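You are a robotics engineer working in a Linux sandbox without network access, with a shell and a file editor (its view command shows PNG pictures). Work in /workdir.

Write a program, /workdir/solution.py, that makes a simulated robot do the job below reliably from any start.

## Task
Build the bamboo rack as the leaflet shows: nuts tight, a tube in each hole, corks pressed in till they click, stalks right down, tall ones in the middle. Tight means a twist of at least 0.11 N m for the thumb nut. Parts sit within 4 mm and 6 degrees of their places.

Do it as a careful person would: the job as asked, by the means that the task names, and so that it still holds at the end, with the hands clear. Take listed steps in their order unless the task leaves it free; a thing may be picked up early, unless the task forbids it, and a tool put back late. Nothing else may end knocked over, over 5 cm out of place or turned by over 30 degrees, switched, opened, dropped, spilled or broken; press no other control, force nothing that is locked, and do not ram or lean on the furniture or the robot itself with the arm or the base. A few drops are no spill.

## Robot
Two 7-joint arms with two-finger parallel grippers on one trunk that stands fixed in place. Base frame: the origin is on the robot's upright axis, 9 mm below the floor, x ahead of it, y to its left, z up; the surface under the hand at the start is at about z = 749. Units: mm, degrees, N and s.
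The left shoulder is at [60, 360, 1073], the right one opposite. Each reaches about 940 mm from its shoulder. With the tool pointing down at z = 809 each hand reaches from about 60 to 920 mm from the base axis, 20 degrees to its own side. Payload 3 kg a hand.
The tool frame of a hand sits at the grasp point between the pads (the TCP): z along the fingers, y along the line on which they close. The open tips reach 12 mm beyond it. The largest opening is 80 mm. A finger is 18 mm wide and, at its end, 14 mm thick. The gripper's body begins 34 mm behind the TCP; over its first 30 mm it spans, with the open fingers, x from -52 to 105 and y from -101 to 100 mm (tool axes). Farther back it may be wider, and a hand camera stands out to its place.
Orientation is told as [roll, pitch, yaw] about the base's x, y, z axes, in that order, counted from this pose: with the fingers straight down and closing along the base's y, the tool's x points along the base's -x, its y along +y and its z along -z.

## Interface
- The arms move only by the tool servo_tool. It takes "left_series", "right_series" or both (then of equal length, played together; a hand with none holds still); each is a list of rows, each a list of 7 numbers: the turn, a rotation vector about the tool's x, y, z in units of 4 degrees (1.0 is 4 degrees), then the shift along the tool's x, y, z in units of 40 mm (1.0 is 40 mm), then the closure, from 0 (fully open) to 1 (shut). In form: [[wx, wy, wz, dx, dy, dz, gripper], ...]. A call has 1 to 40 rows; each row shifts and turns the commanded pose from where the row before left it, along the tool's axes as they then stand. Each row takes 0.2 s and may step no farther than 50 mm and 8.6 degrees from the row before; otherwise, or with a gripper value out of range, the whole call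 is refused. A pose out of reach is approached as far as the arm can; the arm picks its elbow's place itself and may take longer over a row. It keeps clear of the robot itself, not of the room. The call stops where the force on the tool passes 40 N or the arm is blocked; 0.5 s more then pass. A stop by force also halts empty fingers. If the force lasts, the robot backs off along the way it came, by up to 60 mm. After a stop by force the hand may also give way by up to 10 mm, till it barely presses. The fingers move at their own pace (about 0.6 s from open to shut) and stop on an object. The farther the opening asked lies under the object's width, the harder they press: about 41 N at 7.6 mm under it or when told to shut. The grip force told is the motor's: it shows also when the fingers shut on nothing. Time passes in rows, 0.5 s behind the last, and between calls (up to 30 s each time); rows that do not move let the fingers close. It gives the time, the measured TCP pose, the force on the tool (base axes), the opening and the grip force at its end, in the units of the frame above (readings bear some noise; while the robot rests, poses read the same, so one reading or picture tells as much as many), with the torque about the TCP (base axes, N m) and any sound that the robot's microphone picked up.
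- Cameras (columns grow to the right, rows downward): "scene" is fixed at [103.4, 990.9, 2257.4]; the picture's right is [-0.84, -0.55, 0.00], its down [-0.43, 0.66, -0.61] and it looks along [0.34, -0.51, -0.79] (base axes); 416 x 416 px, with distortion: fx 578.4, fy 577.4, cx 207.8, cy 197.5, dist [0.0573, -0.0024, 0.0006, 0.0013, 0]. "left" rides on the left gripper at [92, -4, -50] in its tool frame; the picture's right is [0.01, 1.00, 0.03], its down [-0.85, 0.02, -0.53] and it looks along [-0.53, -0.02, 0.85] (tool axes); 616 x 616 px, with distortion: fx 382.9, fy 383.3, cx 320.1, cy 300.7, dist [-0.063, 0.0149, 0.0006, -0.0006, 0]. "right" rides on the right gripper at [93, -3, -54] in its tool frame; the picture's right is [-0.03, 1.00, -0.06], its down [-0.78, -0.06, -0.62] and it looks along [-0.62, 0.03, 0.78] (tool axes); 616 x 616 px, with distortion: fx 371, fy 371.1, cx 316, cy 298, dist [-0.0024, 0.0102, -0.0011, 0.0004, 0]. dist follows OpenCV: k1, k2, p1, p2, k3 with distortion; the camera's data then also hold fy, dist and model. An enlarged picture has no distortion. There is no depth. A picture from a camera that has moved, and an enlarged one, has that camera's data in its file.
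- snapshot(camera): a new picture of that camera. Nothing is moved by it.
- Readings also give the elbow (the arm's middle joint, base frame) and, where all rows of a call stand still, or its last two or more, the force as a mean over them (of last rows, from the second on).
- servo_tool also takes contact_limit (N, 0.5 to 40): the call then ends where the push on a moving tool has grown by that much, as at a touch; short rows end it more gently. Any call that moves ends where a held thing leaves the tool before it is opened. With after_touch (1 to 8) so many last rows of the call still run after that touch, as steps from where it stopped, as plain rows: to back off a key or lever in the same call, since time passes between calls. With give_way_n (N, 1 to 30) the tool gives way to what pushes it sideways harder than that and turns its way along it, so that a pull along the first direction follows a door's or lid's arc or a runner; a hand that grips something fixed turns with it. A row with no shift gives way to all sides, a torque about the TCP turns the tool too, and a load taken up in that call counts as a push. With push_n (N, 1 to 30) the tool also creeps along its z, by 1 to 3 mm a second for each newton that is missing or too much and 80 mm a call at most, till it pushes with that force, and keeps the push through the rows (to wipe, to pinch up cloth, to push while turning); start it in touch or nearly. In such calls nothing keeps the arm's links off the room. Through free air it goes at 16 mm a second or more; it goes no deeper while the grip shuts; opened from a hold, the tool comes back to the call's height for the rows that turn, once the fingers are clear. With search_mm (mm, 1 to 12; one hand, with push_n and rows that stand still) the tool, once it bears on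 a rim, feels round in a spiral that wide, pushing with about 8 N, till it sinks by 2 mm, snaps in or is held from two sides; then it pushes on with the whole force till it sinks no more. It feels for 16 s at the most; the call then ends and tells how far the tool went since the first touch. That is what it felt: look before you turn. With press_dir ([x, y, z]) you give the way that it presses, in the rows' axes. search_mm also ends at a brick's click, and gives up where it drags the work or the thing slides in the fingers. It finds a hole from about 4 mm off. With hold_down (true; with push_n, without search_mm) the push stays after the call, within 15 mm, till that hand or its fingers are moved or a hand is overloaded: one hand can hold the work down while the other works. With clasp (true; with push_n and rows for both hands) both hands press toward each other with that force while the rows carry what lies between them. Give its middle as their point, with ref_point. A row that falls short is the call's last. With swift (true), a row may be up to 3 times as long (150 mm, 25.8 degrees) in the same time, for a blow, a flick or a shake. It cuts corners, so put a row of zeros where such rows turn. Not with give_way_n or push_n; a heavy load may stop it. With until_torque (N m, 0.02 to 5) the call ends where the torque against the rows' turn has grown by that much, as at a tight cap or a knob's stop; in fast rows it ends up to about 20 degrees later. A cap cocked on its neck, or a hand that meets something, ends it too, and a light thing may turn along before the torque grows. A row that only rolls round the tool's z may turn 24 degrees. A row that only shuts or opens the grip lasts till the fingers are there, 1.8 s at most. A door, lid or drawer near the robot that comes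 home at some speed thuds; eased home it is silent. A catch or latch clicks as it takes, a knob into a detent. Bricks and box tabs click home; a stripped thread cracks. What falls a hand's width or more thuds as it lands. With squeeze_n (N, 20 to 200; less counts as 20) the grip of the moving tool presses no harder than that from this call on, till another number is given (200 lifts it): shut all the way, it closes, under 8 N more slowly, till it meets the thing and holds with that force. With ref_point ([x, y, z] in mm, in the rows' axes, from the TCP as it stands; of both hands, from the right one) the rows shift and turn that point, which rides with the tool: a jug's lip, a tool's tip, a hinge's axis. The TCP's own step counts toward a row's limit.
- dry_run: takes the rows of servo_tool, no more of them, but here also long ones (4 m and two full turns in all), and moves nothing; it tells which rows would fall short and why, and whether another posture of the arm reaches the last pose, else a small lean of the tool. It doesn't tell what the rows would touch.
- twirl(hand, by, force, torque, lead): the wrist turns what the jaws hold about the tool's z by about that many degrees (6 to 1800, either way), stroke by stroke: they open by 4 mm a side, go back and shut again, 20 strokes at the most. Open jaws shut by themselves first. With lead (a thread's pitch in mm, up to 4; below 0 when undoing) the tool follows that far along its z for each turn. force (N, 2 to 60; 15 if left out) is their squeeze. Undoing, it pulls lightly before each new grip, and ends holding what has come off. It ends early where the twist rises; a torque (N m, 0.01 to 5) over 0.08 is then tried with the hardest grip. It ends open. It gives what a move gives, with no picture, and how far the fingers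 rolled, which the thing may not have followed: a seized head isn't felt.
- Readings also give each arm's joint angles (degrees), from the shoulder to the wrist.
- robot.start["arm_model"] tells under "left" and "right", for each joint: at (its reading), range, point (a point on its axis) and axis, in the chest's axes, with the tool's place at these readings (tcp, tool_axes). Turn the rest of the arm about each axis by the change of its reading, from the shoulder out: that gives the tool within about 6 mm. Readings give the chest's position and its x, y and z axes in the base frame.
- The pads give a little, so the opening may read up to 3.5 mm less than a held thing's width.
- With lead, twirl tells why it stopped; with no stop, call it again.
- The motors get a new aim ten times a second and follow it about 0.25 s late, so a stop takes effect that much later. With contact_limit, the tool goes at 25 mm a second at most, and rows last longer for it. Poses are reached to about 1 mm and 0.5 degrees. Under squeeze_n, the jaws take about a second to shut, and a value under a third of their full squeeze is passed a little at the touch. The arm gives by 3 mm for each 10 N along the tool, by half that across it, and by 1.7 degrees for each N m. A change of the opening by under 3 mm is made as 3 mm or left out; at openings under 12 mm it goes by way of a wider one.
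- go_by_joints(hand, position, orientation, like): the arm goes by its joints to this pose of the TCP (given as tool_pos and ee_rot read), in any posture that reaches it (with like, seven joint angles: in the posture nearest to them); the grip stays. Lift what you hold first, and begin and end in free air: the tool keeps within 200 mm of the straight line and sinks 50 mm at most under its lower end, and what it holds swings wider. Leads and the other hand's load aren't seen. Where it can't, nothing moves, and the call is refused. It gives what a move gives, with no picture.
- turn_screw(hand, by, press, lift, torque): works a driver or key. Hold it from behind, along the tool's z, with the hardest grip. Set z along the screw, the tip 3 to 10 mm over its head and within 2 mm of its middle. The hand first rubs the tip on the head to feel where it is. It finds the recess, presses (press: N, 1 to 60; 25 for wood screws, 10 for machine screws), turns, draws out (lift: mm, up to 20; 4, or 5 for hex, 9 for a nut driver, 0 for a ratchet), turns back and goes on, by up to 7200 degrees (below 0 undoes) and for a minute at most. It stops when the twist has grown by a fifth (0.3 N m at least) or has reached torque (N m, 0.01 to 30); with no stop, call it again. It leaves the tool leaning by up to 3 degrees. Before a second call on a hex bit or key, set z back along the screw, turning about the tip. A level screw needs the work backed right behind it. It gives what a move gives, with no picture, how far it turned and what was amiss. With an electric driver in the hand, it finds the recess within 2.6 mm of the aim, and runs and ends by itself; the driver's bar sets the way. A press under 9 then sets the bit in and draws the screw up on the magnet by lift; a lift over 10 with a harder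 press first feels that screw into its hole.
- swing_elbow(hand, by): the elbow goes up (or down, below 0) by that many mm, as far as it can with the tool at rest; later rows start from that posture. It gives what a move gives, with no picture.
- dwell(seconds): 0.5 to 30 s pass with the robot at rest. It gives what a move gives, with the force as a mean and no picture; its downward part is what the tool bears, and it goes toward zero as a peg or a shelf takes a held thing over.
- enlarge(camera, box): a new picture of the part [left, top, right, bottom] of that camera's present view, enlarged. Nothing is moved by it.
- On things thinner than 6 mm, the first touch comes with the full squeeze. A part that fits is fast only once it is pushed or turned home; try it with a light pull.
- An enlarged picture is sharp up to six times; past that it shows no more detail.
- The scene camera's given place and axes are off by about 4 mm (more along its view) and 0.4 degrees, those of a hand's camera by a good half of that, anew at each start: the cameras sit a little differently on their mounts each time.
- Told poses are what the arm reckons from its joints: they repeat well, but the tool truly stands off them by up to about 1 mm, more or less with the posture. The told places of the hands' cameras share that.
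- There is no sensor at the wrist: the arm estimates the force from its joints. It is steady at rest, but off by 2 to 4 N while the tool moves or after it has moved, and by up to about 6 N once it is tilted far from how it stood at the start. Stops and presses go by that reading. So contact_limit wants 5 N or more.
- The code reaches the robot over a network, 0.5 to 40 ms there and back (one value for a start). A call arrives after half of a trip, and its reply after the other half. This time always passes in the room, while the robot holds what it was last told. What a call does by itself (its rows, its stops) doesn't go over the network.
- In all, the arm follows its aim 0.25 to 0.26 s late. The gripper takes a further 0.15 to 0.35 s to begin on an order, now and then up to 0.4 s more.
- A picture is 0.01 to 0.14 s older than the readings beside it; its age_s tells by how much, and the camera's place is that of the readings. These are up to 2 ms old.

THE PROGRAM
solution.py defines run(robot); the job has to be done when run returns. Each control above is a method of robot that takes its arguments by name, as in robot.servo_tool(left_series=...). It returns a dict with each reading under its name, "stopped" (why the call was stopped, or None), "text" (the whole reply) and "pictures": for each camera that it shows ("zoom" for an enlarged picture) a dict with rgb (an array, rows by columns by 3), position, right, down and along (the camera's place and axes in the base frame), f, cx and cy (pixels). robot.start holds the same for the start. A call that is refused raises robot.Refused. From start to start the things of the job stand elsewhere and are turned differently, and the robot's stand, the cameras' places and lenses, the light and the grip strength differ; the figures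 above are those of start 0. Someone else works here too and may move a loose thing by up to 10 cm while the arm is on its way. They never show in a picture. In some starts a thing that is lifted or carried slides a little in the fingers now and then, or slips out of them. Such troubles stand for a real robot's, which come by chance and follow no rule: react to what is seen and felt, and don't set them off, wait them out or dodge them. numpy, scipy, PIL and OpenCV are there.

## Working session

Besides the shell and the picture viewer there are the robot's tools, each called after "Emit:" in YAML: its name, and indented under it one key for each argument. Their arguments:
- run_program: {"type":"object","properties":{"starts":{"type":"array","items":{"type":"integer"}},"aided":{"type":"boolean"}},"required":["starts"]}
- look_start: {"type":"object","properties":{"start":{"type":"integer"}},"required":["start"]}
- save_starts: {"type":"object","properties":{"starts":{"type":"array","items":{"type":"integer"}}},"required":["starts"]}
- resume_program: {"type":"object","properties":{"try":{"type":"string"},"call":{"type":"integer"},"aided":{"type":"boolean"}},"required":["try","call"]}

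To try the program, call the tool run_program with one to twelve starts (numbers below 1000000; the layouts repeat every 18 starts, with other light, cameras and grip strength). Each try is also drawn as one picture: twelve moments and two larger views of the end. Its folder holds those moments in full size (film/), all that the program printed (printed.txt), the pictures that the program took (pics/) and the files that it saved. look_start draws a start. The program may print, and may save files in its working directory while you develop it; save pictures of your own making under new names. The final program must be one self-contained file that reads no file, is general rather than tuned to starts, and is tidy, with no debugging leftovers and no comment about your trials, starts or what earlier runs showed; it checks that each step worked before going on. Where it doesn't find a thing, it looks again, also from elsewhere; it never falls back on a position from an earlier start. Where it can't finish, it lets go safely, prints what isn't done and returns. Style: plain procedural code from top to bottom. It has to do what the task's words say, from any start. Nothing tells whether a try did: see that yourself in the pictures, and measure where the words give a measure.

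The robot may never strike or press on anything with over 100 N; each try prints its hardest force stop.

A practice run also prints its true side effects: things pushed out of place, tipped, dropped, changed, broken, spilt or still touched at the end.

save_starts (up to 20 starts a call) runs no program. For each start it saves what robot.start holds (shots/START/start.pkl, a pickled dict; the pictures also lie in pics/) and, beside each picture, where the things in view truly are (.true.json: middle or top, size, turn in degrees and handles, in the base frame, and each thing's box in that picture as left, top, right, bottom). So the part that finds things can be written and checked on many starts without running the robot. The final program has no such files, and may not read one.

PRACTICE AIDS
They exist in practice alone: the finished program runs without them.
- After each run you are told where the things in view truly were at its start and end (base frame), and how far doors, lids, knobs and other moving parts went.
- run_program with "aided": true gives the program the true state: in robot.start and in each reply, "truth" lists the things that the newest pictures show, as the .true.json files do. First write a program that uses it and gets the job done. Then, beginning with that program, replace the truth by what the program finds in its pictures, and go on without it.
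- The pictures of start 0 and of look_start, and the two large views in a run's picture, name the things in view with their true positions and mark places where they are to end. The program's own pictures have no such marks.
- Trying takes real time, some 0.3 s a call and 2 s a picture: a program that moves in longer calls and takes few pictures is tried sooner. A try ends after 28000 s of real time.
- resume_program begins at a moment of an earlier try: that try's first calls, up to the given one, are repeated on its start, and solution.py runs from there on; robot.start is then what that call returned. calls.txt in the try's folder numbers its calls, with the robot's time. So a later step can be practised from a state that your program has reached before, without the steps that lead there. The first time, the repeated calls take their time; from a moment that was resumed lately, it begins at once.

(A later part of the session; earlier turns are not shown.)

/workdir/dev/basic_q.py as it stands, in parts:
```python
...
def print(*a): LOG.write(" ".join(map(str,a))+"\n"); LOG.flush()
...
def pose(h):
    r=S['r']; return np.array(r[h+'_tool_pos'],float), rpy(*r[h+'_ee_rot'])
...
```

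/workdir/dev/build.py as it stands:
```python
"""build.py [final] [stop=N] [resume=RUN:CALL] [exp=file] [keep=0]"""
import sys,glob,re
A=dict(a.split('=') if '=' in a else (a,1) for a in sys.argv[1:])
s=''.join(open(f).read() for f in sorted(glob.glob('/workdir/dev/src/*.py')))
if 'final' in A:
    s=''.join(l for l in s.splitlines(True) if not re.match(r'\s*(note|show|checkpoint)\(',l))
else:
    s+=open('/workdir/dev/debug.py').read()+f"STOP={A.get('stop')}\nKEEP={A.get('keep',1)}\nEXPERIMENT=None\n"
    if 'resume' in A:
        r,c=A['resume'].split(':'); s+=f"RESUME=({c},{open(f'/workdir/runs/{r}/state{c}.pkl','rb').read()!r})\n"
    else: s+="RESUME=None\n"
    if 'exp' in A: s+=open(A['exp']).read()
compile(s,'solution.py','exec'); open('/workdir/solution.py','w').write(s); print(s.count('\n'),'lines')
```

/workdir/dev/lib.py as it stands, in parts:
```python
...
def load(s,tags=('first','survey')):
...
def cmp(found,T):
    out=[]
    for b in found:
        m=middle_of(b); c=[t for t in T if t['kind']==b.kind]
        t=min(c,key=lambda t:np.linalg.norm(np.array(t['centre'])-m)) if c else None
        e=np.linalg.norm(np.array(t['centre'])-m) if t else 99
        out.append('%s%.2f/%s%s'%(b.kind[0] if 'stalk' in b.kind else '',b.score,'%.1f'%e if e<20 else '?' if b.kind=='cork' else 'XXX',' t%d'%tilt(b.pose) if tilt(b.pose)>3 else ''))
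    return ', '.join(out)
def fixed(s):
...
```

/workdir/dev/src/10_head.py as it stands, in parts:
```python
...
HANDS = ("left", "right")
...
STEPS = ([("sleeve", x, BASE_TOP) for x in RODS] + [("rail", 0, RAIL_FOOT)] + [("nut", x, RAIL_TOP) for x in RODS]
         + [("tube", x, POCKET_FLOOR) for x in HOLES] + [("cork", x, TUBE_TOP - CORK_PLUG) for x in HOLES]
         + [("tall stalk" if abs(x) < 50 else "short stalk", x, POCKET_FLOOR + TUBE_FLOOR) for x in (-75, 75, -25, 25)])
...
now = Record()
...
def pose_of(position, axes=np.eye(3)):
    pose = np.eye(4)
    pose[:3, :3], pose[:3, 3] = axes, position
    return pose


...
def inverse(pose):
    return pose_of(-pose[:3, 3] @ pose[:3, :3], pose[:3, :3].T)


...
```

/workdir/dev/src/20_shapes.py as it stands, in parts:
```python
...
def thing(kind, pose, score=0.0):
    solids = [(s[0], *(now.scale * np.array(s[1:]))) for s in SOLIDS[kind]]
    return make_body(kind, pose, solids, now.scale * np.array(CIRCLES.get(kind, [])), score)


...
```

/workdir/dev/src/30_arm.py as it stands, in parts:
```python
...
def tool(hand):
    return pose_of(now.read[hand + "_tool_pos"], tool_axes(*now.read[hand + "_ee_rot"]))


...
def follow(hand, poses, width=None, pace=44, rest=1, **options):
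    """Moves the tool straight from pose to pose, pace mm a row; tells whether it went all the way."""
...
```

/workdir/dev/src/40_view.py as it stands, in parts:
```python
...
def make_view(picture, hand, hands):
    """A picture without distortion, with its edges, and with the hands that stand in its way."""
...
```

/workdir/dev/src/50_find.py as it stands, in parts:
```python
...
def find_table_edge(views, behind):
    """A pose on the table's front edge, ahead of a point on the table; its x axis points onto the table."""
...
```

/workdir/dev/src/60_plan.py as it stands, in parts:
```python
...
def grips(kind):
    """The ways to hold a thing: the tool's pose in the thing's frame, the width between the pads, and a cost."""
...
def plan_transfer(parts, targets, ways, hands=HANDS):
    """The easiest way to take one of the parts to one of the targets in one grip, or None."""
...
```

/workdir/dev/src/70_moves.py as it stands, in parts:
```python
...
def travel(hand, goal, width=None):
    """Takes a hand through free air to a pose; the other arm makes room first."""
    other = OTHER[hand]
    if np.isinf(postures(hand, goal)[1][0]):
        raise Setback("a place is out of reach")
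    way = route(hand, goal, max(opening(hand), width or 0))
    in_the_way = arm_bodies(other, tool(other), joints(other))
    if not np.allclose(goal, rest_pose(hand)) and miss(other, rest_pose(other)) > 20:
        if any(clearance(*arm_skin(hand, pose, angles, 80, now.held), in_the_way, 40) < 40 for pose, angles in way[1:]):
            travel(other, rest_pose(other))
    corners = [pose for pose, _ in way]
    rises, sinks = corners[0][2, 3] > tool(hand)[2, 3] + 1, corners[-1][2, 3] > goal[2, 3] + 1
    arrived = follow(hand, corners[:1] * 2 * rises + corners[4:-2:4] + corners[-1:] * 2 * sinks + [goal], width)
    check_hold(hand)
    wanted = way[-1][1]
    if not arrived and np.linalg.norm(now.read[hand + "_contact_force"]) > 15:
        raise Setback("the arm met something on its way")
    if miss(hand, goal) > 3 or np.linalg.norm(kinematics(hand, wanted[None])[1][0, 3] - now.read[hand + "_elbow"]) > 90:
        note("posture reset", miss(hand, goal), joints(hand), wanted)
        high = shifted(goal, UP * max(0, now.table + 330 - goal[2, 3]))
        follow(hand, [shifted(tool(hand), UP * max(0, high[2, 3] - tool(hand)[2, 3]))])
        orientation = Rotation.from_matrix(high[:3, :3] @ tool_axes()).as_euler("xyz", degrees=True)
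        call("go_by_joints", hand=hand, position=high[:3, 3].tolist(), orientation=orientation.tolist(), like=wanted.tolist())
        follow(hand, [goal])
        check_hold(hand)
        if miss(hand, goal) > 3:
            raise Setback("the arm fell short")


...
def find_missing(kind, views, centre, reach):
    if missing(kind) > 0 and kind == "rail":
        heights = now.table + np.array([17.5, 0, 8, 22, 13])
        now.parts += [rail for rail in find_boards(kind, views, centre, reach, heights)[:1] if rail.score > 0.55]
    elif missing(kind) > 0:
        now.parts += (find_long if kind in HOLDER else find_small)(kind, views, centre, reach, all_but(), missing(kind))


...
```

Emit:
run_program:
  starts: [14]

```text
start 14: the program ran to its end; ended at 0 s after 0 calls; force stops 0; side effects: none; picture: runs/009_start14/film.png
truly, at the start (base frame, mm): rack base middle [665.0, 19.0, 782.0], turned 145.0 degrees; brass sleeve middle [821.0, 210.0, 761.0], turned -77.0 degrees; brass sleeve middle [604.0, 170.0, 769.0], turned 85.0 degrees; tube rail middle [661.0, 290.0, 759.0], turned -88.0 degrees; glass tube middle [800.0, 456.0, 785.0], turned -144.0 degrees; glass tube middle [789.0, 341.0, 793.0], turned -16.0 degrees; glass tube middle [748.0, 264.0, 793.0], turned -151.0 degrees; glass tube middle [751.0, 204.0, 793.0], turned -178.0 degrees; short bamboo stalk middle [815.0, -181.0, 832.0], turned -67.0 degrees; tall bamboo stalk middle [860.0, -230.0, 756.0], turned -172.0 degrees; tall bamboo stalk middle [891.0, -367.0, 752.0], turned 112.0 degrees; short bamboo stalk middle [834.0, -273.0, 832.0], turned 4.0 degrees; thumb nut middle [619.0, -205.0, 751.0], turned 24.0 degrees; thumb nut middle [697.0, -335.0, 751.0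], turned -2.0 degrees; cork middle [759.0, -138.0, 748.0], turned 93.0 degrees; cork middle [752.0, -244.0, 755.0], turned 68.0 degrees
truly, at the end (base frame, mm): rack base middle [665.0, 19.0, 782.0], turned 145.0 degrees; brass sleeve middle [821.0, 210.0, 761.0], turned -77.0 degrees; brass sleeve middle [604.0, 170.0, 769.0], turned 85.0 degrees; tube rail middle [661.0, 290.0, 759.0], turned -88.0 degrees; glass tube middle [800.0, 456.0, 785.0], turned -144.0 degrees; glass tube middle [789.0, 341.0, 793.0], turned -16.0 degrees; glass tube middle [748.0, 264.0, 793.0], turned -151.0 degrees; glass tube middle [751.0, 204.0, 793.0], turned -178.0 degrees; short bamboo stalk middle [815.0, -181.0, 832.0], turned -67.0 degrees; tall bamboo stalk middle [860.0, -230.0, 756.0], turned -172.0 degrees; tall bamboo stalk middle [891.0, -367.0, 752.0], turned 112.0 degrees; short bamboo stalk middle [834.0, -273.0, 832.0], turned 4.0 degrees; thumb nut middle [619.0, -205.0, 751.0], turned 24.0 degrees; thumb nut middle [697.0, -335.0, 751.0], turned -2.0 degrees; cork middle [759.0, -138.0, 748.0], turned 93.0 degrees; cork middle [752.0, -244.0, 755.0], turned 68.0 degrees
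CRASH .append(look_from(hand, aim, -35 * SIDE[hand], 55, 520))
                 ~~~~~~~~~^^^^^^^^^^^^^^^^^^^^^^^^^^^^^^^^^^^^^^
  File "solution.py", line 1110, in look_from
    travel(hand, shifted(pose, UP * max(0, now.table + 290 - pose[2, 3])), 80)
    ~~~~~~^^^^^^^^^^^^^^^^^^^^^^^^^^^^^^^^^^^^^^^^^^^^^^^^^^^^^^^^^^^^^^^^^^^^
  File "solution.py", line 1068, in travel
    arrived = follow(hand, corners[:1] * 2 * rises + corners[4:-2:4] + corners[-1:] * 2 * sinks + [goal], width)
                           ~~~~~~~~~~~~~~~~^~~~~~~
TypeError: can't multiply sequence by non-int of type 'numpy.bool'
```

```bash
cd /workdir/dev; wc -l src/*; python3 - <<'E'
p='src/70_moves.py'; s=open(p).read()
s=s.replace('''    rises, sinks = corners[0][2, 3] > tool(hand)[2, 3] + 1, corners[-1][2, 3] > goal[2, 3] + 1
    arrived = follow(hand, corners[:1] * 2 * rises + corners[4:-2:4] + corners[-1:] * 2 * sinks + [goal], width)
''','''    rise = corners[:1] * 2 if corners[0][2, 3] > tool(hand)[2, 3] + 1 else []
    sink = corners[-1:] * 2 if corners[-1][2, 3] > goal[2, 3] + 1 else []
    arrived = follow(hand, rise + corners[4:-2:4] + sink + [goal], width)
''')
open(p,'w').write(s)
E
cat > t5.py <<'E'
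from lib import *
def world(s):
    V,pts,T,O,C=fixed(s); C[0]=780; f=f'/workdir/data/{s}/world.pkl'
    st=pickle.load(open(f'/workdir/shots/{s}/start.pkl','rb'))
    vars(now).update(read=st,arms=st['arm_model'],chest=pose_of(st['chest position'],np.transpose(st['chest axes'])),mounted=[],held=None,parts=[O[1]],rests=[thing('rests',O[2].pose)])
    if not os.path.exists(f):
        for kind in ("short stalk", "tube", "cork", "sleeve", "nut"): find_missing(kind,V,C,(300,640))
        pickle.dump(([(b.kind,b.pose) for b in now.parts],find_table_edge(V,O[0].pose[:3,3])),open(f,'wb')); print(s,len(now.parts),[c for c in cmp(now.parts,T).split(',') if 'XXX' in c])
    P,now.table_edge=pickle.load(open(f,'rb')); now.parts=[thing(*p) for p in P]
    err=now.camera_error; now.camera_error=dict.fromkeys(HANDS,np.eye(4))
    now.lens = {hand: make_view(st["pictures"][hand], hand, []) for hand in HANDS}
    now.camera = {hand: inverse(tool(hand)) @ now.lens[hand].pose for hand in HANDS}; now.camera_error=err
    return V
if __name__=='__main__':
  for s in map(int,sys.argv[1:]):
    world(s)
    for kind,x,z in STEPS:
        t=time.time(); seat = thing(kind, now.base.pose @ pose_of(now.scale * np.array([x, 0, z])))
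        ways = [way for way in grips(kind) if abs(way.lean) <= {"nut": 0, "cork": 45}.get(kind, 90)]
        print(kind,x,len(ways),end=' '); plan = plan_transfer([part for part in now.parts if part.kind == kind], [seat], ways); print('    %.1fs'%(time.time()-t))
        if plan: now.parts=[p for p in now.parts if p is not plan.pick.body]
        now.mounted.append((kind, pose_of(now.scale * np.array([x, 0, z]))))
E
python3 t5.py 14; python3 build.py stop=5
```

```text
  162 src/10_head.py
  127 src/20_shapes.py
  113 src/30_arm.py
  204 src/40_view.py
  266 src/50_find.py
  177 src/60_plan.py
  150 src/70_moves.py
  140 src/80_steps.py
 1339 total
14 17 []
sleeve -112.5 58 plan [left lean 45 [2.26 0 40.9] pick <[606.2 170 785.6] z[-0.7 0.12 -0.71] x169> 27.3 6.71 put <[574.9 81.3 798.7] z[-0.61 0.35 -0.71] x150> 27.3 6.64]
    6.5s
sleeve 112.5 58 plan None
    6.8s
rail 0 27 plan [left lean 0 [-25 0 7.4] pick <[659.9 314.6 761.5] z[0 0 -1] x92> 55.9 7.88 put <[643.9 33 812.7] z[0 0 -1] x145> 55.9 7.49]
    0.4s
nut -112.5 1 plan [right lean 0 [0 0 14.5] pick <[619.3 -205.1 758.7] z[-0.01 -0.08 -1] x-160> 34.1 6.74 put <[573 82.5 828.3] z[0 0 -1] x-139> 34.1 11.5]
    3.5s
nut 112.5 1 plan [right lean 0 [0 0 14.5] pick <[697.3 -334.9 758.8] z[-0.07 -0.03 -1] x179> 34.1 7.22 put <[755.9 -45 828.1] z[0 0 -1] x-159> 34.1 12.3]
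    1.6s
tube -75 27 plan [left lean 0 [0 0 86.4] pick <[748 263.9 830.2] z[0 0 -1] x149> 40.6 7.88 put <[603.5 61.2 835.3] z[0 0 -1] x150> 40.6 7.01]
    1.6s
tube -25 27 plan [left lean 0 [0 0 86.4] pick <[750.5 204.7 830.4] z[0 -0.01 -1] x170> 40.6 7.83 put <[644.1 32.9 835.2] z[0 0 -1] x150> 40.6 7.44]
    0.7s
tube 25 27 plan [left lean 0 [0 0 86.4] pick <[788.3 341.2 830.4] z[0 0 -1] x-179> 40.6 8.01 put <[684.7 4.57 835.2] z[0 0 -1] x150> 40.6 7.89]
    0.5s
tube 75 27 plan [left lean 0 [0 0 86.4] pick <[798.9 456.2 823.6] z[0 0 -1] x-169> 40.6 8.2 put <[725.4 -23.8 835.2] z[0 0 -1] x150> 40.6 8.34]
    0.4s
cork -75 7 plan [right lean 0 [0 0 21.5] pick <[753.9 -353.9 766] z[-0.01 0 -1] x-179> 42.5 7.68 put <[603.5 61.2 856.9] z[0 0 -1] x-169> 42.5 7.61]
    0.8s
cork -25 7 plan [right lean 0 [0 0 21.5] pick <[751.9 -244 766.1] z[-0.01 -0.01 -1] x179> 42.5 7.92 put <[644.1 32.9 856.9] z[0 0 -1] x-169> 42.5 7.73]
    1.2s
cork 25 7 plan [right lean -15 [-0.83 0 23.4] pick <[758.2 -137.5 760.4] z[0.18 -0.17 -0.97] x140> 42.5 9.52 put <[683.9 4.41 858.7] z[0.25 0.05 -0.97] x-170> 42.5 7.96]
    2.8s
cork 75 7 plan None
    2.0s
short stalk -75 47 plan [right lean 75 [3.09 0 118.7] pick <[833.1 -275.5 864.4] z[0.17 0.95 -0.26] x79> 25 9.39 put <[601.9 63.9 871.9] z[0.48 -0.84 -0.26] x-59> 25 9.56]
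    6.1s
short stalk 75 47 plan [right lean 90 [3.2 0 117.9] pick <[814.5 -184.2 860.6] z[0.17 0.98 0] x109> 25 9.41 put <[724.8 -26.9 871] z[0.17 0.98 0] x-43> 25 9.7]
    2.7s
tall stalk -25 83 plan None
    11.3s
tall stalk 25 83 plan None
    13.2s
1400 lines
```

```bash
cd /workdir; ls dev dev/src runs; wc -l dev/src/*.py
```

```text
dev:
ba.py
basic.py
basic_q.py
build.py
debug.py
geo.py
handrect.py
lib.py
mont.py
sheet.py
showtruth.py
src
t1.py
t2.py
t3.py
t4.py
t5.py

dev/src:
10_head.py
20_shapes.py
30_arm.py
40_view.py
50_find.py
60_plan.py
70_moves.py
80_steps.py

runs:
002_start1
004_start0
005_start0
006_start0
006_start2
007_start0
007_start1
007_start10
007_start11
007_start2
007_start3
007_start4
007_start5
007_start6
007_start7
007_start8
007_start9
008_start12
008_start13
008_start14
008_start15
008_start16
008_start17
009_start14
  162 dev/src/10_head.py
  127 dev/src/20_shapes.py
  113 dev/src/30_arm.py
  204 dev/src/40_view.py
  266 dev/src/50_find.py
  177 dev/src/60_plan.py
  151 dev/src/70_moves.py
  140 dev/src/80_steps.py
 1340 total
```

```bash
cd /workdir/dev; cat src/10_head.py src/20_shapes.py src/30_arm.py
```

```text
"""Builds the bamboo rack: sleeves, rail, thumb nuts, tubes, corks and stalks, in the leaflet's order.

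The hand cameras calibrate themselves on a survey of the table. Things are found by matching
their outlines to the edges in several pictures. One hand carries a part while the other watches
it from the side, so that it is lined up with its seat before it goes in.

Lengths are in mm and angles in degrees. A pose is a 4 x 4 matrix in the base frame.
"""
from functools import cache
from itertools import combinations, product
from math import hypot
from types import SimpleNamespace as Record

import cv2
import numpy as np
from scipy.spatial import cKDTree
from scipy.spatial.transform import Rotation

HANDS = ("left", "right")
OTHER = {"left": "right", "right": "left"}
SIDE = {"left": 1, "right": -1}
X_AXIS, Y_AXIS, UP = np.eye(3)

# The kit at its nominal size. The origin of a thing is the middle of its foot.
HOLES = (-75, -25, 25, 75)
RODS = (-112.5, 112.5)
BASE_TOP, POCKET_FLOOR, RAIL_FOOT, RAIL_TOP, ROD_TOP = 21.0, 12.0, 69.0, 77.5, 89.6
TUBE_LENGTH, TUBE_FLOOR, CORK_PLUG, CORK_LENGTH = 96.2, 4.4, 8.8, 20.0
TUBE_TOP = POCKET_FLOOR + TUBE_LENGTH
MAT = 7.6
STEM = {"short stalk": 133.5, "tall stalk": 167.0}
LEAVES = 41.0
STALK_TINT, TUBE_TINT = 0.18, 0.07
HOLDER = {"tube": "tube holder", "short stalk": "stalk holder", "tall stalk": "stalk holder"}

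# Solids as (is round, middle x, middle y, half x, half y, lowest z, highest z).
SOLIDS = {
    "base": [(False, 0, 0, 130, 41, 1.5, BASE_TOP)] + [(True, x, 0, 2.87, 2.87, BASE_TOP, ROD_TOP - 1) for x in RODS],
    "rail": [(False, 0, 0, 124.15, 21.15, 0, 8.5)],
    "sleeve": [(True, 0, 0, 6.7, 6.7, 0.4, 47.6)],
    "nut": [(True, 0, 0, 10.15, 10.15, 4.2, 12.3), (True, 0, 0, 6.05, 6.05, 0.3, 4.2)],
    "tube": [(True, 0, 0, 13.45, 13.45, 1.5, TUBE_LENGTH)],
    "cork": [(True, 0, 0, 14.4, 14.4, CORK_PLUG, 19.5), (True, 0, 0, 10.1, 10.1, 1.0, CORK_PLUG)],
    "short stalk": [(True, 0, 0, 5.55, 5.55, 0.3, STEM["short stalk"])],
    "tall stalk": [(True, 0, 0, 5.55, 5.55, 0.3, STEM["tall stalk"])],
    "stalk holder": [(True, 0, 0, 11.25, 11.25, 0, 38.5)],
    "tube holder": [(True, 0, 0, 19.3, 19.3, 0, 14)],
    "mat": [(False, 0, 0, 123, 128.5, 0, MAT)],
    "rests": [(False, x, -18, 7, 22, 0, 17.5) for x in (-50, 50)] + [(True, x, -90, 6, 6, 0, 24.5) for x in (-34, 34)],
    "hole": [],
}
# Further circles that show on a thing, as (middle x, z, radius).
CIRCLES = {
    "base": [(x, BASE_TOP, 14.6) for x in HOLES],
    "rail": [(x, 8.5, 14.3) for x in HOLES] + [(x, 8.5, 3.65) for x in RODS],
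    "sleeve": [(0, 0.2, 3.6), (0, 47.8, 3.6)],
    "nut": [(0, 0.2, 3.1), (0, 12.4, 3.1)],
    "tube": [(0, TUBE_LENGTH, 10.8)],
    "cork": [(0, 0, 6.4), (0, CORK_LENGTH, 8.1)],
    "short stalk": [(0, 22 + 33.3 * k, 5.9) for k in range(4)],
    "tall stalk": [(0, 22 + 33.3 * k, 5.9) for k in range(5)],
    "stalk holder": [(0, 38.5, 6.3)],
    "tube holder": [(0, 14, 14)],
    "hole": [(0, 0, 14.5)],
}

# The leaflet's steps as (kind, x and z of its foot on the base).
STEPS = ([("sleeve", x, BASE_TOP) for x in RODS] + [("rail", 0, RAIL_FOOT)] + [("nut", x, RAIL_TOP) for x in RODS]
         + [("tube", x, POCKET_FLOOR) for x in HOLES] + [("cork", x, TUBE_TOP - CORK_PLUG) for x in HOLES]
         + [("tall stalk" if abs(x) < 50 else "short stalk", x, POCKET_FLOOR + TUBE_FLOOR) for x in (-75, 75, -25, 25)])
# The height at which the foot of a part meets the rack.
ENTRY = {"sleeve": ROD_TOP, "rail": ROD_TOP, "nut": ROD_TOP, "tube": RAIL_TOP, "cork": TUBE_TOP,
         **dict.fromkeys(STEM, TUBE_TOP - CORK_PLUG + CORK_LENGTH)}
HOVER = 12.0

# The pads' middle lies this far ahead of the TCP; long parts are held at these heights, the best first.
PAD_AHEAD, PAD_HALF = 3.2, 8.8
GRIP_HEIGHTS = {"sleeve": (39, 24), "tube": (84, 48, 12), "short stalk": (119, 85, 45), "tall stalk": (122, 152, 137, 90, 50)}
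# Views of each half of the table as (outward shift of the aim, outward azimuth, elevation, distance).
SURVEY = ((-290, 0, 58, 400), (-200, -20, 82, 400), (0, 60, 55, 420), (0, 0, 52, 430), (50, 0, 85, 400), (0, -85, 58, 410))

# What the program knows at present; run() fills it.
now = Record()


class Setback(Exception):
    """A step did not work out."""


# ---------------------------------------------------------------- poses

def unit(v):
    return v / np.maximum(np.linalg.norm(v, axis=-1, keepdims=True), 1e-9)


def turn(axis, degrees):
    return Rotation.from_rotvec(unit(np.asarray(axis, float)) * np.radians(degrees)).as_matrix()


def turn_onto(a, b):
    """The least rotation that takes direction a to direction b."""
    axis = np.cross(a, b)
    if np.linalg.norm(axis) < 1e-9:
        axis = np.cross(a, X_AXIS if abs(a[0]) < 0.9 else Y_AXIS)
    return turn(axis, angle_between(a, b))


def angle_between(a, b):
    return np.degrees(np.arctan2(np.linalg.norm(np.cross(a, b)), np.dot(a, b)))


def heading(v):
    return np.degrees(np.arctan2(v[1], v[0]))


def pose_of(position, axes=np.eye(3)):
    pose = np.eye(4)
    pose[:3, :3], pose[:3, 3] = axes, position
    return pose


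def shifted(pose, by):
    return pose_of(pose[:3, 3] + by, pose[:3, :3])


def inverse(pose):
    return pose_of(-pose[:3, 3] @ pose[:3, :3], pose[:3, :3].T)


def to_world(pose, points):
    return np.asarray(points) @ pose[:3, :3].T + pose[:3, 3]


def to_local(pose, points):
    return (np.asarray(points) - pose[:3, 3]) @ pose[:3, :3]


def tool_axes(roll=0.0, pitch=0.0, yaw=0.0):
    return Rotation.from_euler("xyz", [roll, pitch, yaw], degrees=True).as_matrix() @ np.diag([-1.0, 1.0, -1.0])


def difference(pose, goal):
    """Shift and rotation vector (radians) that lead from one pose to another."""
    return np.r_[goal[:3, 3] - pose[:3, 3], Rotation.from_matrix(goal[:3, :3] @ pose[:3, :3].T).as_rotvec()]


def advanced(pose, step):
    return pose_of(pose[:3, 3] + step[:3], Rotation.from_rotvec(step[3:]).as_matrix() @ pose[:3, :3])


def tilt(pose):
    return angle_between(pose[:3, 2], UP)


def grid(*ranges):
    return np.stack(np.meshgrid(*ranges, indexing="ij"), -1).reshape(-1, len(ranges)).astype(float)


def span(reach, step):
    return np.arange(-int(reach / step), int(reach / step) + 1) * step


# ---------------------------------------------------------------- shapes

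def make_body(kind, pose, solids, circles=(), score=0.0):
    """A rigid body. Its ball, given by the height of its middle and its radius, holds all its solids."""
    middle = (min([s[5] for s in solids], default=0) + max([s[6] for s in solids], default=0)) / 2
    radius = max([hypot(abs(x) + half_x, abs(y) + half_y, max(middle - low, high - middle))
                  for _, x, y, half_x, half_y, low, high in solids], default=0)
    return Record(kind=kind, pose=pose, solids=solids, circles=circles, score=score, ball=(middle, radius))


def thing(kind, pose, score=0.0):
    solids = [(s[0], *(now.scale * np.array(s[1:]))) for s in SOLIDS[kind]]
    return make_body(kind, pose, solids, now.scale * np.array(CIRCLES.get(kind, [])), score)


def with_leaves(body):
    if body.kind not in STEM:
        return body
    stem = body.solids[0][6]
    return make_body(body.kind, body.pose, body.solids + [(True, 0, 0, 9, 9, stem, stem + 14),
                                                          (True, 0, 0, 16, 16, stem + 14, length_of(body.kind))])


def placed(body, pose):
    return Record(**{**vars(body), "pose": pose})


def length_of(kind):
    return now.scale * (STEM[kind] + LEAVES if kind in STEM else max([s[6] for s in SOLIDS[kind]], default=0))


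def middle_of(body):
    return to_world(body.pose, UP * length_of(body.kind) / 2)


def gripper(pose, opening):
    """A hand as solids: pads, finger shanks, body, side box, camera, bracket and wrist."""
    fingers = [(False, 0, side * (opening / 2 + y), half_x, half_y, low, high)
               for y, half_x, half_y, low, high in ((6.7, 8.8, 6.7, -5.6, 12.0), (11, 9.5, 8, -14, -5.6),
                                                    (16.5, 10.5, 8.5, -34, -14)) for side in (-1, 1)]
    body = [(False, 0, 0, 21, 103, -130, -34), (False, -40, 0, 13, 17, -86, -43), (False, 93, 0, 24, 22, -90, -42),
            (False, 52, 0, 30, 17, -104, -68), (True, 0, 0, 46, 46, -305, -95), (False, 0, 62, 30, 30, -162, -120)]
    return make_body("hand", pose, fingers + body)


def surface(solids, spacing):
    points = []
    for is_round, x, y, half_x, half_y, low, high in solids:
        half = np.array([half_x, half_y, (high - low) / 2])
        cube = grid(*[np.linspace(-1, 1, int(2 * size / spacing) + 2) for size in half])
        cube = cube[abs(cube).max(1) == 1]
        if is_round:
            cube[:, :2] = unit(cube[:, :2]) * abs(cube[:, :2]).max(1, keepdims=True)
        points.append(cube * half + [x, y, (low + high) / 2])
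    return np.vstack(points)


def distance_to(body, points):
    """How far points lie outside a body (below zero: inside it)."""
    local = to_local(body.pose, points)
    nearest = np.full(len(local), np.inf)
    for is_round, x, y, half_x, half_y, low, high in body.solids:
        dx, dy = abs(local[:, 0] - x), abs(local[:, 1] - y)
        dx, dy = (np.hypot(dx, dy) - half_x, -np.inf) if is_round else (dx - half_x, dy - half_y)
        dz = np.maximum(low - local[:, 2], local[:, 2] - high)
        outside = np.sqrt(np.maximum(dx, 0) ** 2 + np.maximum(dy, 0) ** 2 + np.maximum(dz, 0) ** 2)
        nearest = np.minimum(nearest, outside + np.minimum(np.maximum(np.maximum(dx, dy), dz), 0))
    return nearest


def hidden(points, eye, bodies):
    """Which points cannot be seen from the eye because one of the bodies is in the way."""
    blocked = np.zeros(len(points), bool)
    sight = unit(points - eye)
    for body in bodies:
        toward = body.pose[:3, 3] + body.ball[0] * body.pose[:3, 2] - eye
        near = np.flatnonzero((sight @ toward) ** 2 > toward @ toward - body.ball[1] ** 2)
        if not len(near):
            continue
        grow = 0.6 if body.kind == "hand" else -0.12
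        start = to_local(body.pose, eye)
        ray = to_local(body.pose, points[near]) - start + 1e-9
        for is_round, x, y, half_x, half_y, low, high in body.solids:
            origin = start - [x, y, (low + high) / 2]
            half = np.array([half_x, half_y, (high - low) / 2]) + grow
            enter, leave = -origin / ray - half / abs(ray), -origin / ray + half / abs(ray)
            if is_round:
                a, b = (ray[:, :2] ** 2).sum(1), ray[:, :2] @ origin[:2]
                root = b * b - a * (origin[:2] @ origin[:2] - half[0] ** 2)
                root = np.sign(root) * np.sqrt(abs(root))
                enter[:, 0], leave[:, 0] = (-b - root) / a, (-b + root) / a
            blocked[near] |= np.maximum(enter.max(1), 0.15) < np.minimum(leave.min(1), 1)
    return blocked


def line_edge(a, b, spacing):
    a, b = np.array(a, float), np.array(b, float)
    count = int(max(2, np.linalg.norm(b - a) / spacing))
    return np.c_[a + (np.arange(count)[:, None] + 0.5) / count * (b - a), np.tile(unit(b - a), (count, 1))]


def circle_edge(x, y, z, radius, spacing):
    a = np.linspace(0, 2 * np.pi, int(max(8, 2 * np.pi * radius / spacing)), endpoint=False)
    return np.c_[x + radius * np.cos(a), y + radius * np.sin(a), z + 0 * a, -np.sin(a), np.cos(a), 0 * a]


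def outline(body, eye, spacing):
    """Points and tangents of the edges that a body shows to the eye."""
    seen_from = to_local(body.pose, eye)
    edges = [circle_edge(x, 0, z, radius, spacing) for x, z, radius in body.circles]
    for is_round, x, y, half_x, half_y, low, high in body.solids:
        if is_round:
            edges += [circle_edge(x, y, z, half_x, spacing) for z in (low, high)]
            dx, dy = seen_from[0] - x, seen_from[1] - y
            aside = np.arccos(min(1.0, half_x / max(np.hypot(dx, dy), 1e-6)))
            corners = [(x + half_x * np.cos(a), y + half_x * np.sin(a))
                       for a in np.arctan2(dy, dx) + np.array([-aside, aside]) if aside > 0]
        else:
            corners = [(x + i * half_x, y + j * half_y) for i, j in ((-1, -1), (-1, 1), (1, 1), (1, -1))]
            edges += [line_edge((*corners[i - 1], z), (*corners[i], z), spacing) for i in range(4) for z in (low, high)]
        edges += [line_edge((*corner, low), (*corner, high), spacing) for corner in corners]
    edges = np.vstack(edges)
    points, tangents = to_world(body.pose, edges[:, :3]), edges[:, 3:] @ body.pose[:3, :3].T
    keep = ~hidden(points, eye, [body]) & (abs((unit(points - eye) * tangents).sum(1)) < 0.96)
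    return points[keep], tangents[keep]


# ---------------------------------------------------------------- arms

def call(control, **arguments):
    reply = getattr(now.robot, control)(**arguments)
    now.read.update(reply)
    return reply


def tool(hand):
    return pose_of(now.read[hand + "_tool_pos"], tool_axes(*now.read[hand + "_ee_rot"]))


def opening(hand):
    return now.read[hand + "_grip_width"]


def joints(hand):
    return np.array(now.read[hand + "_joint angles"], float)


def shoulder(hand):
    return to_world(now.chest, now.arms[hand]["point"][0])


def backed(pose, by):
    return shifted(pose, -by * pose[:3, 2])


def kinematics(hand, angles):
    """For rows of joint angles: the tool's poses, and a point on and the direction of each joint's axis."""
    model = now.arms[hand]
    pose, points, axes = np.tile(now.chest, (len(angles), 1, 1)), [], []
    for point, axis, change in zip(np.array(model["point"]), unit(np.array(model["axis"])), (angles - model["at"]).T):
        points.append(pose[:, :3, :3] @ point + pose[:, :3, 3])
        axes.append(pose[:, :3, :3] @ axis)
        step = np.tile(np.eye(4), (len(angles), 1, 1))
        step[:, :3, :3] = Rotation.from_rotvec(np.radians(change)[:, None] * axis).as_matrix()
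        step[:, :3, 3] = point - step[:, :3, :3] @ point
        pose = pose @ step
    return pose @ pose_of(model["tcp"], np.transpose(model["tool_axes"])), np.stack(points, 1), np.stack(axes, 1)


def solve(hand, goals, forearm_roll):
    """Joint angles, elbow up, for tool poses; and how awkward each is, which is infinite where it is out of reach."""
    low, high = np.transpose(now.arms[hand]["range"])
    toward = goals[:, :3, 3] - 207 * goals[:, :3, 2] - shoulder(hand)
    angles = np.tile([0.0, 25, 0, 90, forearm_roll, 65, 0], (len(goals), 1))
    angles[:, 0] = np.degrees(np.arctan2(toward[:, 1], toward[:, 0])) * now.arms[hand]["axis"][0][2]
    for step in range(22):
        poses, points, axes = kinematics(hand, angles)
        twist = Rotation.from_matrix(goals[:, :3, :3] @ poses[:, :3, :3].transpose(0, 2, 1))
        error = np.c_[(goals[:, :3, 3] - poses[:, :3, 3]) / 300, twist.as_rotvec()]
        if step == 0:
            angles[:, 6] = 2 * np.degrees(np.arctan2((twist.as_quat()[:, :3] * axes[:, 6]).sum(1), twist.as_quat()[:, 3]))
        else:
            slope = np.concatenate([np.cross(axes, poses[:, None, :3, 3] - points) / 300, axes], 2)
            ease = -np.radians(angles) * [0, 0, 0.8, 0, 0.1, 0, 0] * (step < 16)
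            wanted = error - np.einsum("nj,nji->ni", ease, slope)
            change = ease + (slope @ np.linalg.solve(slope.transpose(0, 2, 1) @ slope + 0.002 * np.eye(6), wanted[..., None]))[..., 0]
            angles += np.degrees(change) / np.maximum(1, abs(change).max(1, keepdims=True) / 0.5)
        angles[:, 6] = (angles[:, 6] - (low[6] + high[6]) / 2 + 180) % 360 + (low[6] + high[6]) / 2 - 180
        angles[:, :6] = np.clip(angles[:, :6], np.maximum(low[:6] + 6, [-180, -180, -180, 33, -180, -180]), high[:6] - 6)
    room = np.minimum(angles - low, high - angles)
    awkward = (np.maximum(0, 1 - room / [30, 30, 30, 50, 70, 40, 45]) ** 2).sum(1) * 4 + np.maximum(0, 1 - angles[:, 3] / 55) * 3
    return angles, np.where((abs(error).max(1) < 0.003) & (room[:, 6] > 15), awkward, np.inf)


def postures(hand, goals):
    """As solve, with the forearm rolled over where that is the only way."""
    goals = np.reshape(goals, (-1, 4, 4))
    angles, awkward = np.zeros((len(goals), 7)), np.full(len(goals), np.inf)
    near = np.linalg.norm(goals[:, :3, 3] - 207 * goals[:, :3, 2] - shoulder(hand), axis=1) < 800
    for forearm_roll, steepest in ((0, -1.1), (110, -0.8), (-110, -0.8)):
        chosen = near & np.isinf(awkward) & (goals[:, 2, 2] > steepest) & (goals[:, 2, 2] < 0.1)
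        if chosen.any():
            angles[chosen], awkward[chosen] = solve(hand, goals[chosen], forearm_roll)
    return angles, awkward


def follow(hand, poses, width=None, pace=44, rest=1, **options):
    """Moves the tool straight from pose to pose, pace mm a row; tells whether it went all the way."""
    if width is not None:
        now.closure[hand] = float(np.clip(1 - width / 80, 0, 1))
    rows, at = [], tool(hand)
    for goal in poses:
        step = difference(at, goal)
        count = int(max(np.linalg.norm(step[:3]), 300 * np.linalg.norm(step[3:])) / pace) + 1
        for _ in range(count):
            rows.append([*np.degrees(step[3:]) @ at[:3, :3] / count / 4, *step[:3] @ at[:3, :3] / count / 40, now.closure[hand]])
            at = advanced(at, step / count)
    rows = np.array(rows + [[0] * 6 + [now.closure[hand]]] * rest).tolist()
    for first in range(0, len(rows), 40):
        if call("servo_tool", **{hand + "_series": rows[first:first + 40]}, **options)["stopped"]:
            return False
    return True


def miss(hand, goal):
    """How far the tool is from a pose; a degree counts as a millimetre."""
    step = difference(tool(hand), goal)
    return max(np.linalg.norm(step[:3]), np.degrees(np.linalg.norm(step[3:])))


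def settle(hand, goal, within=0.35):
    for _ in range(3):
        if miss(hand, goal) > within:
            follow(hand, [goal], pace=10)


def set_jaws(hand, width, **options):
    follow(hand, [], width, rest=2, **options)
```

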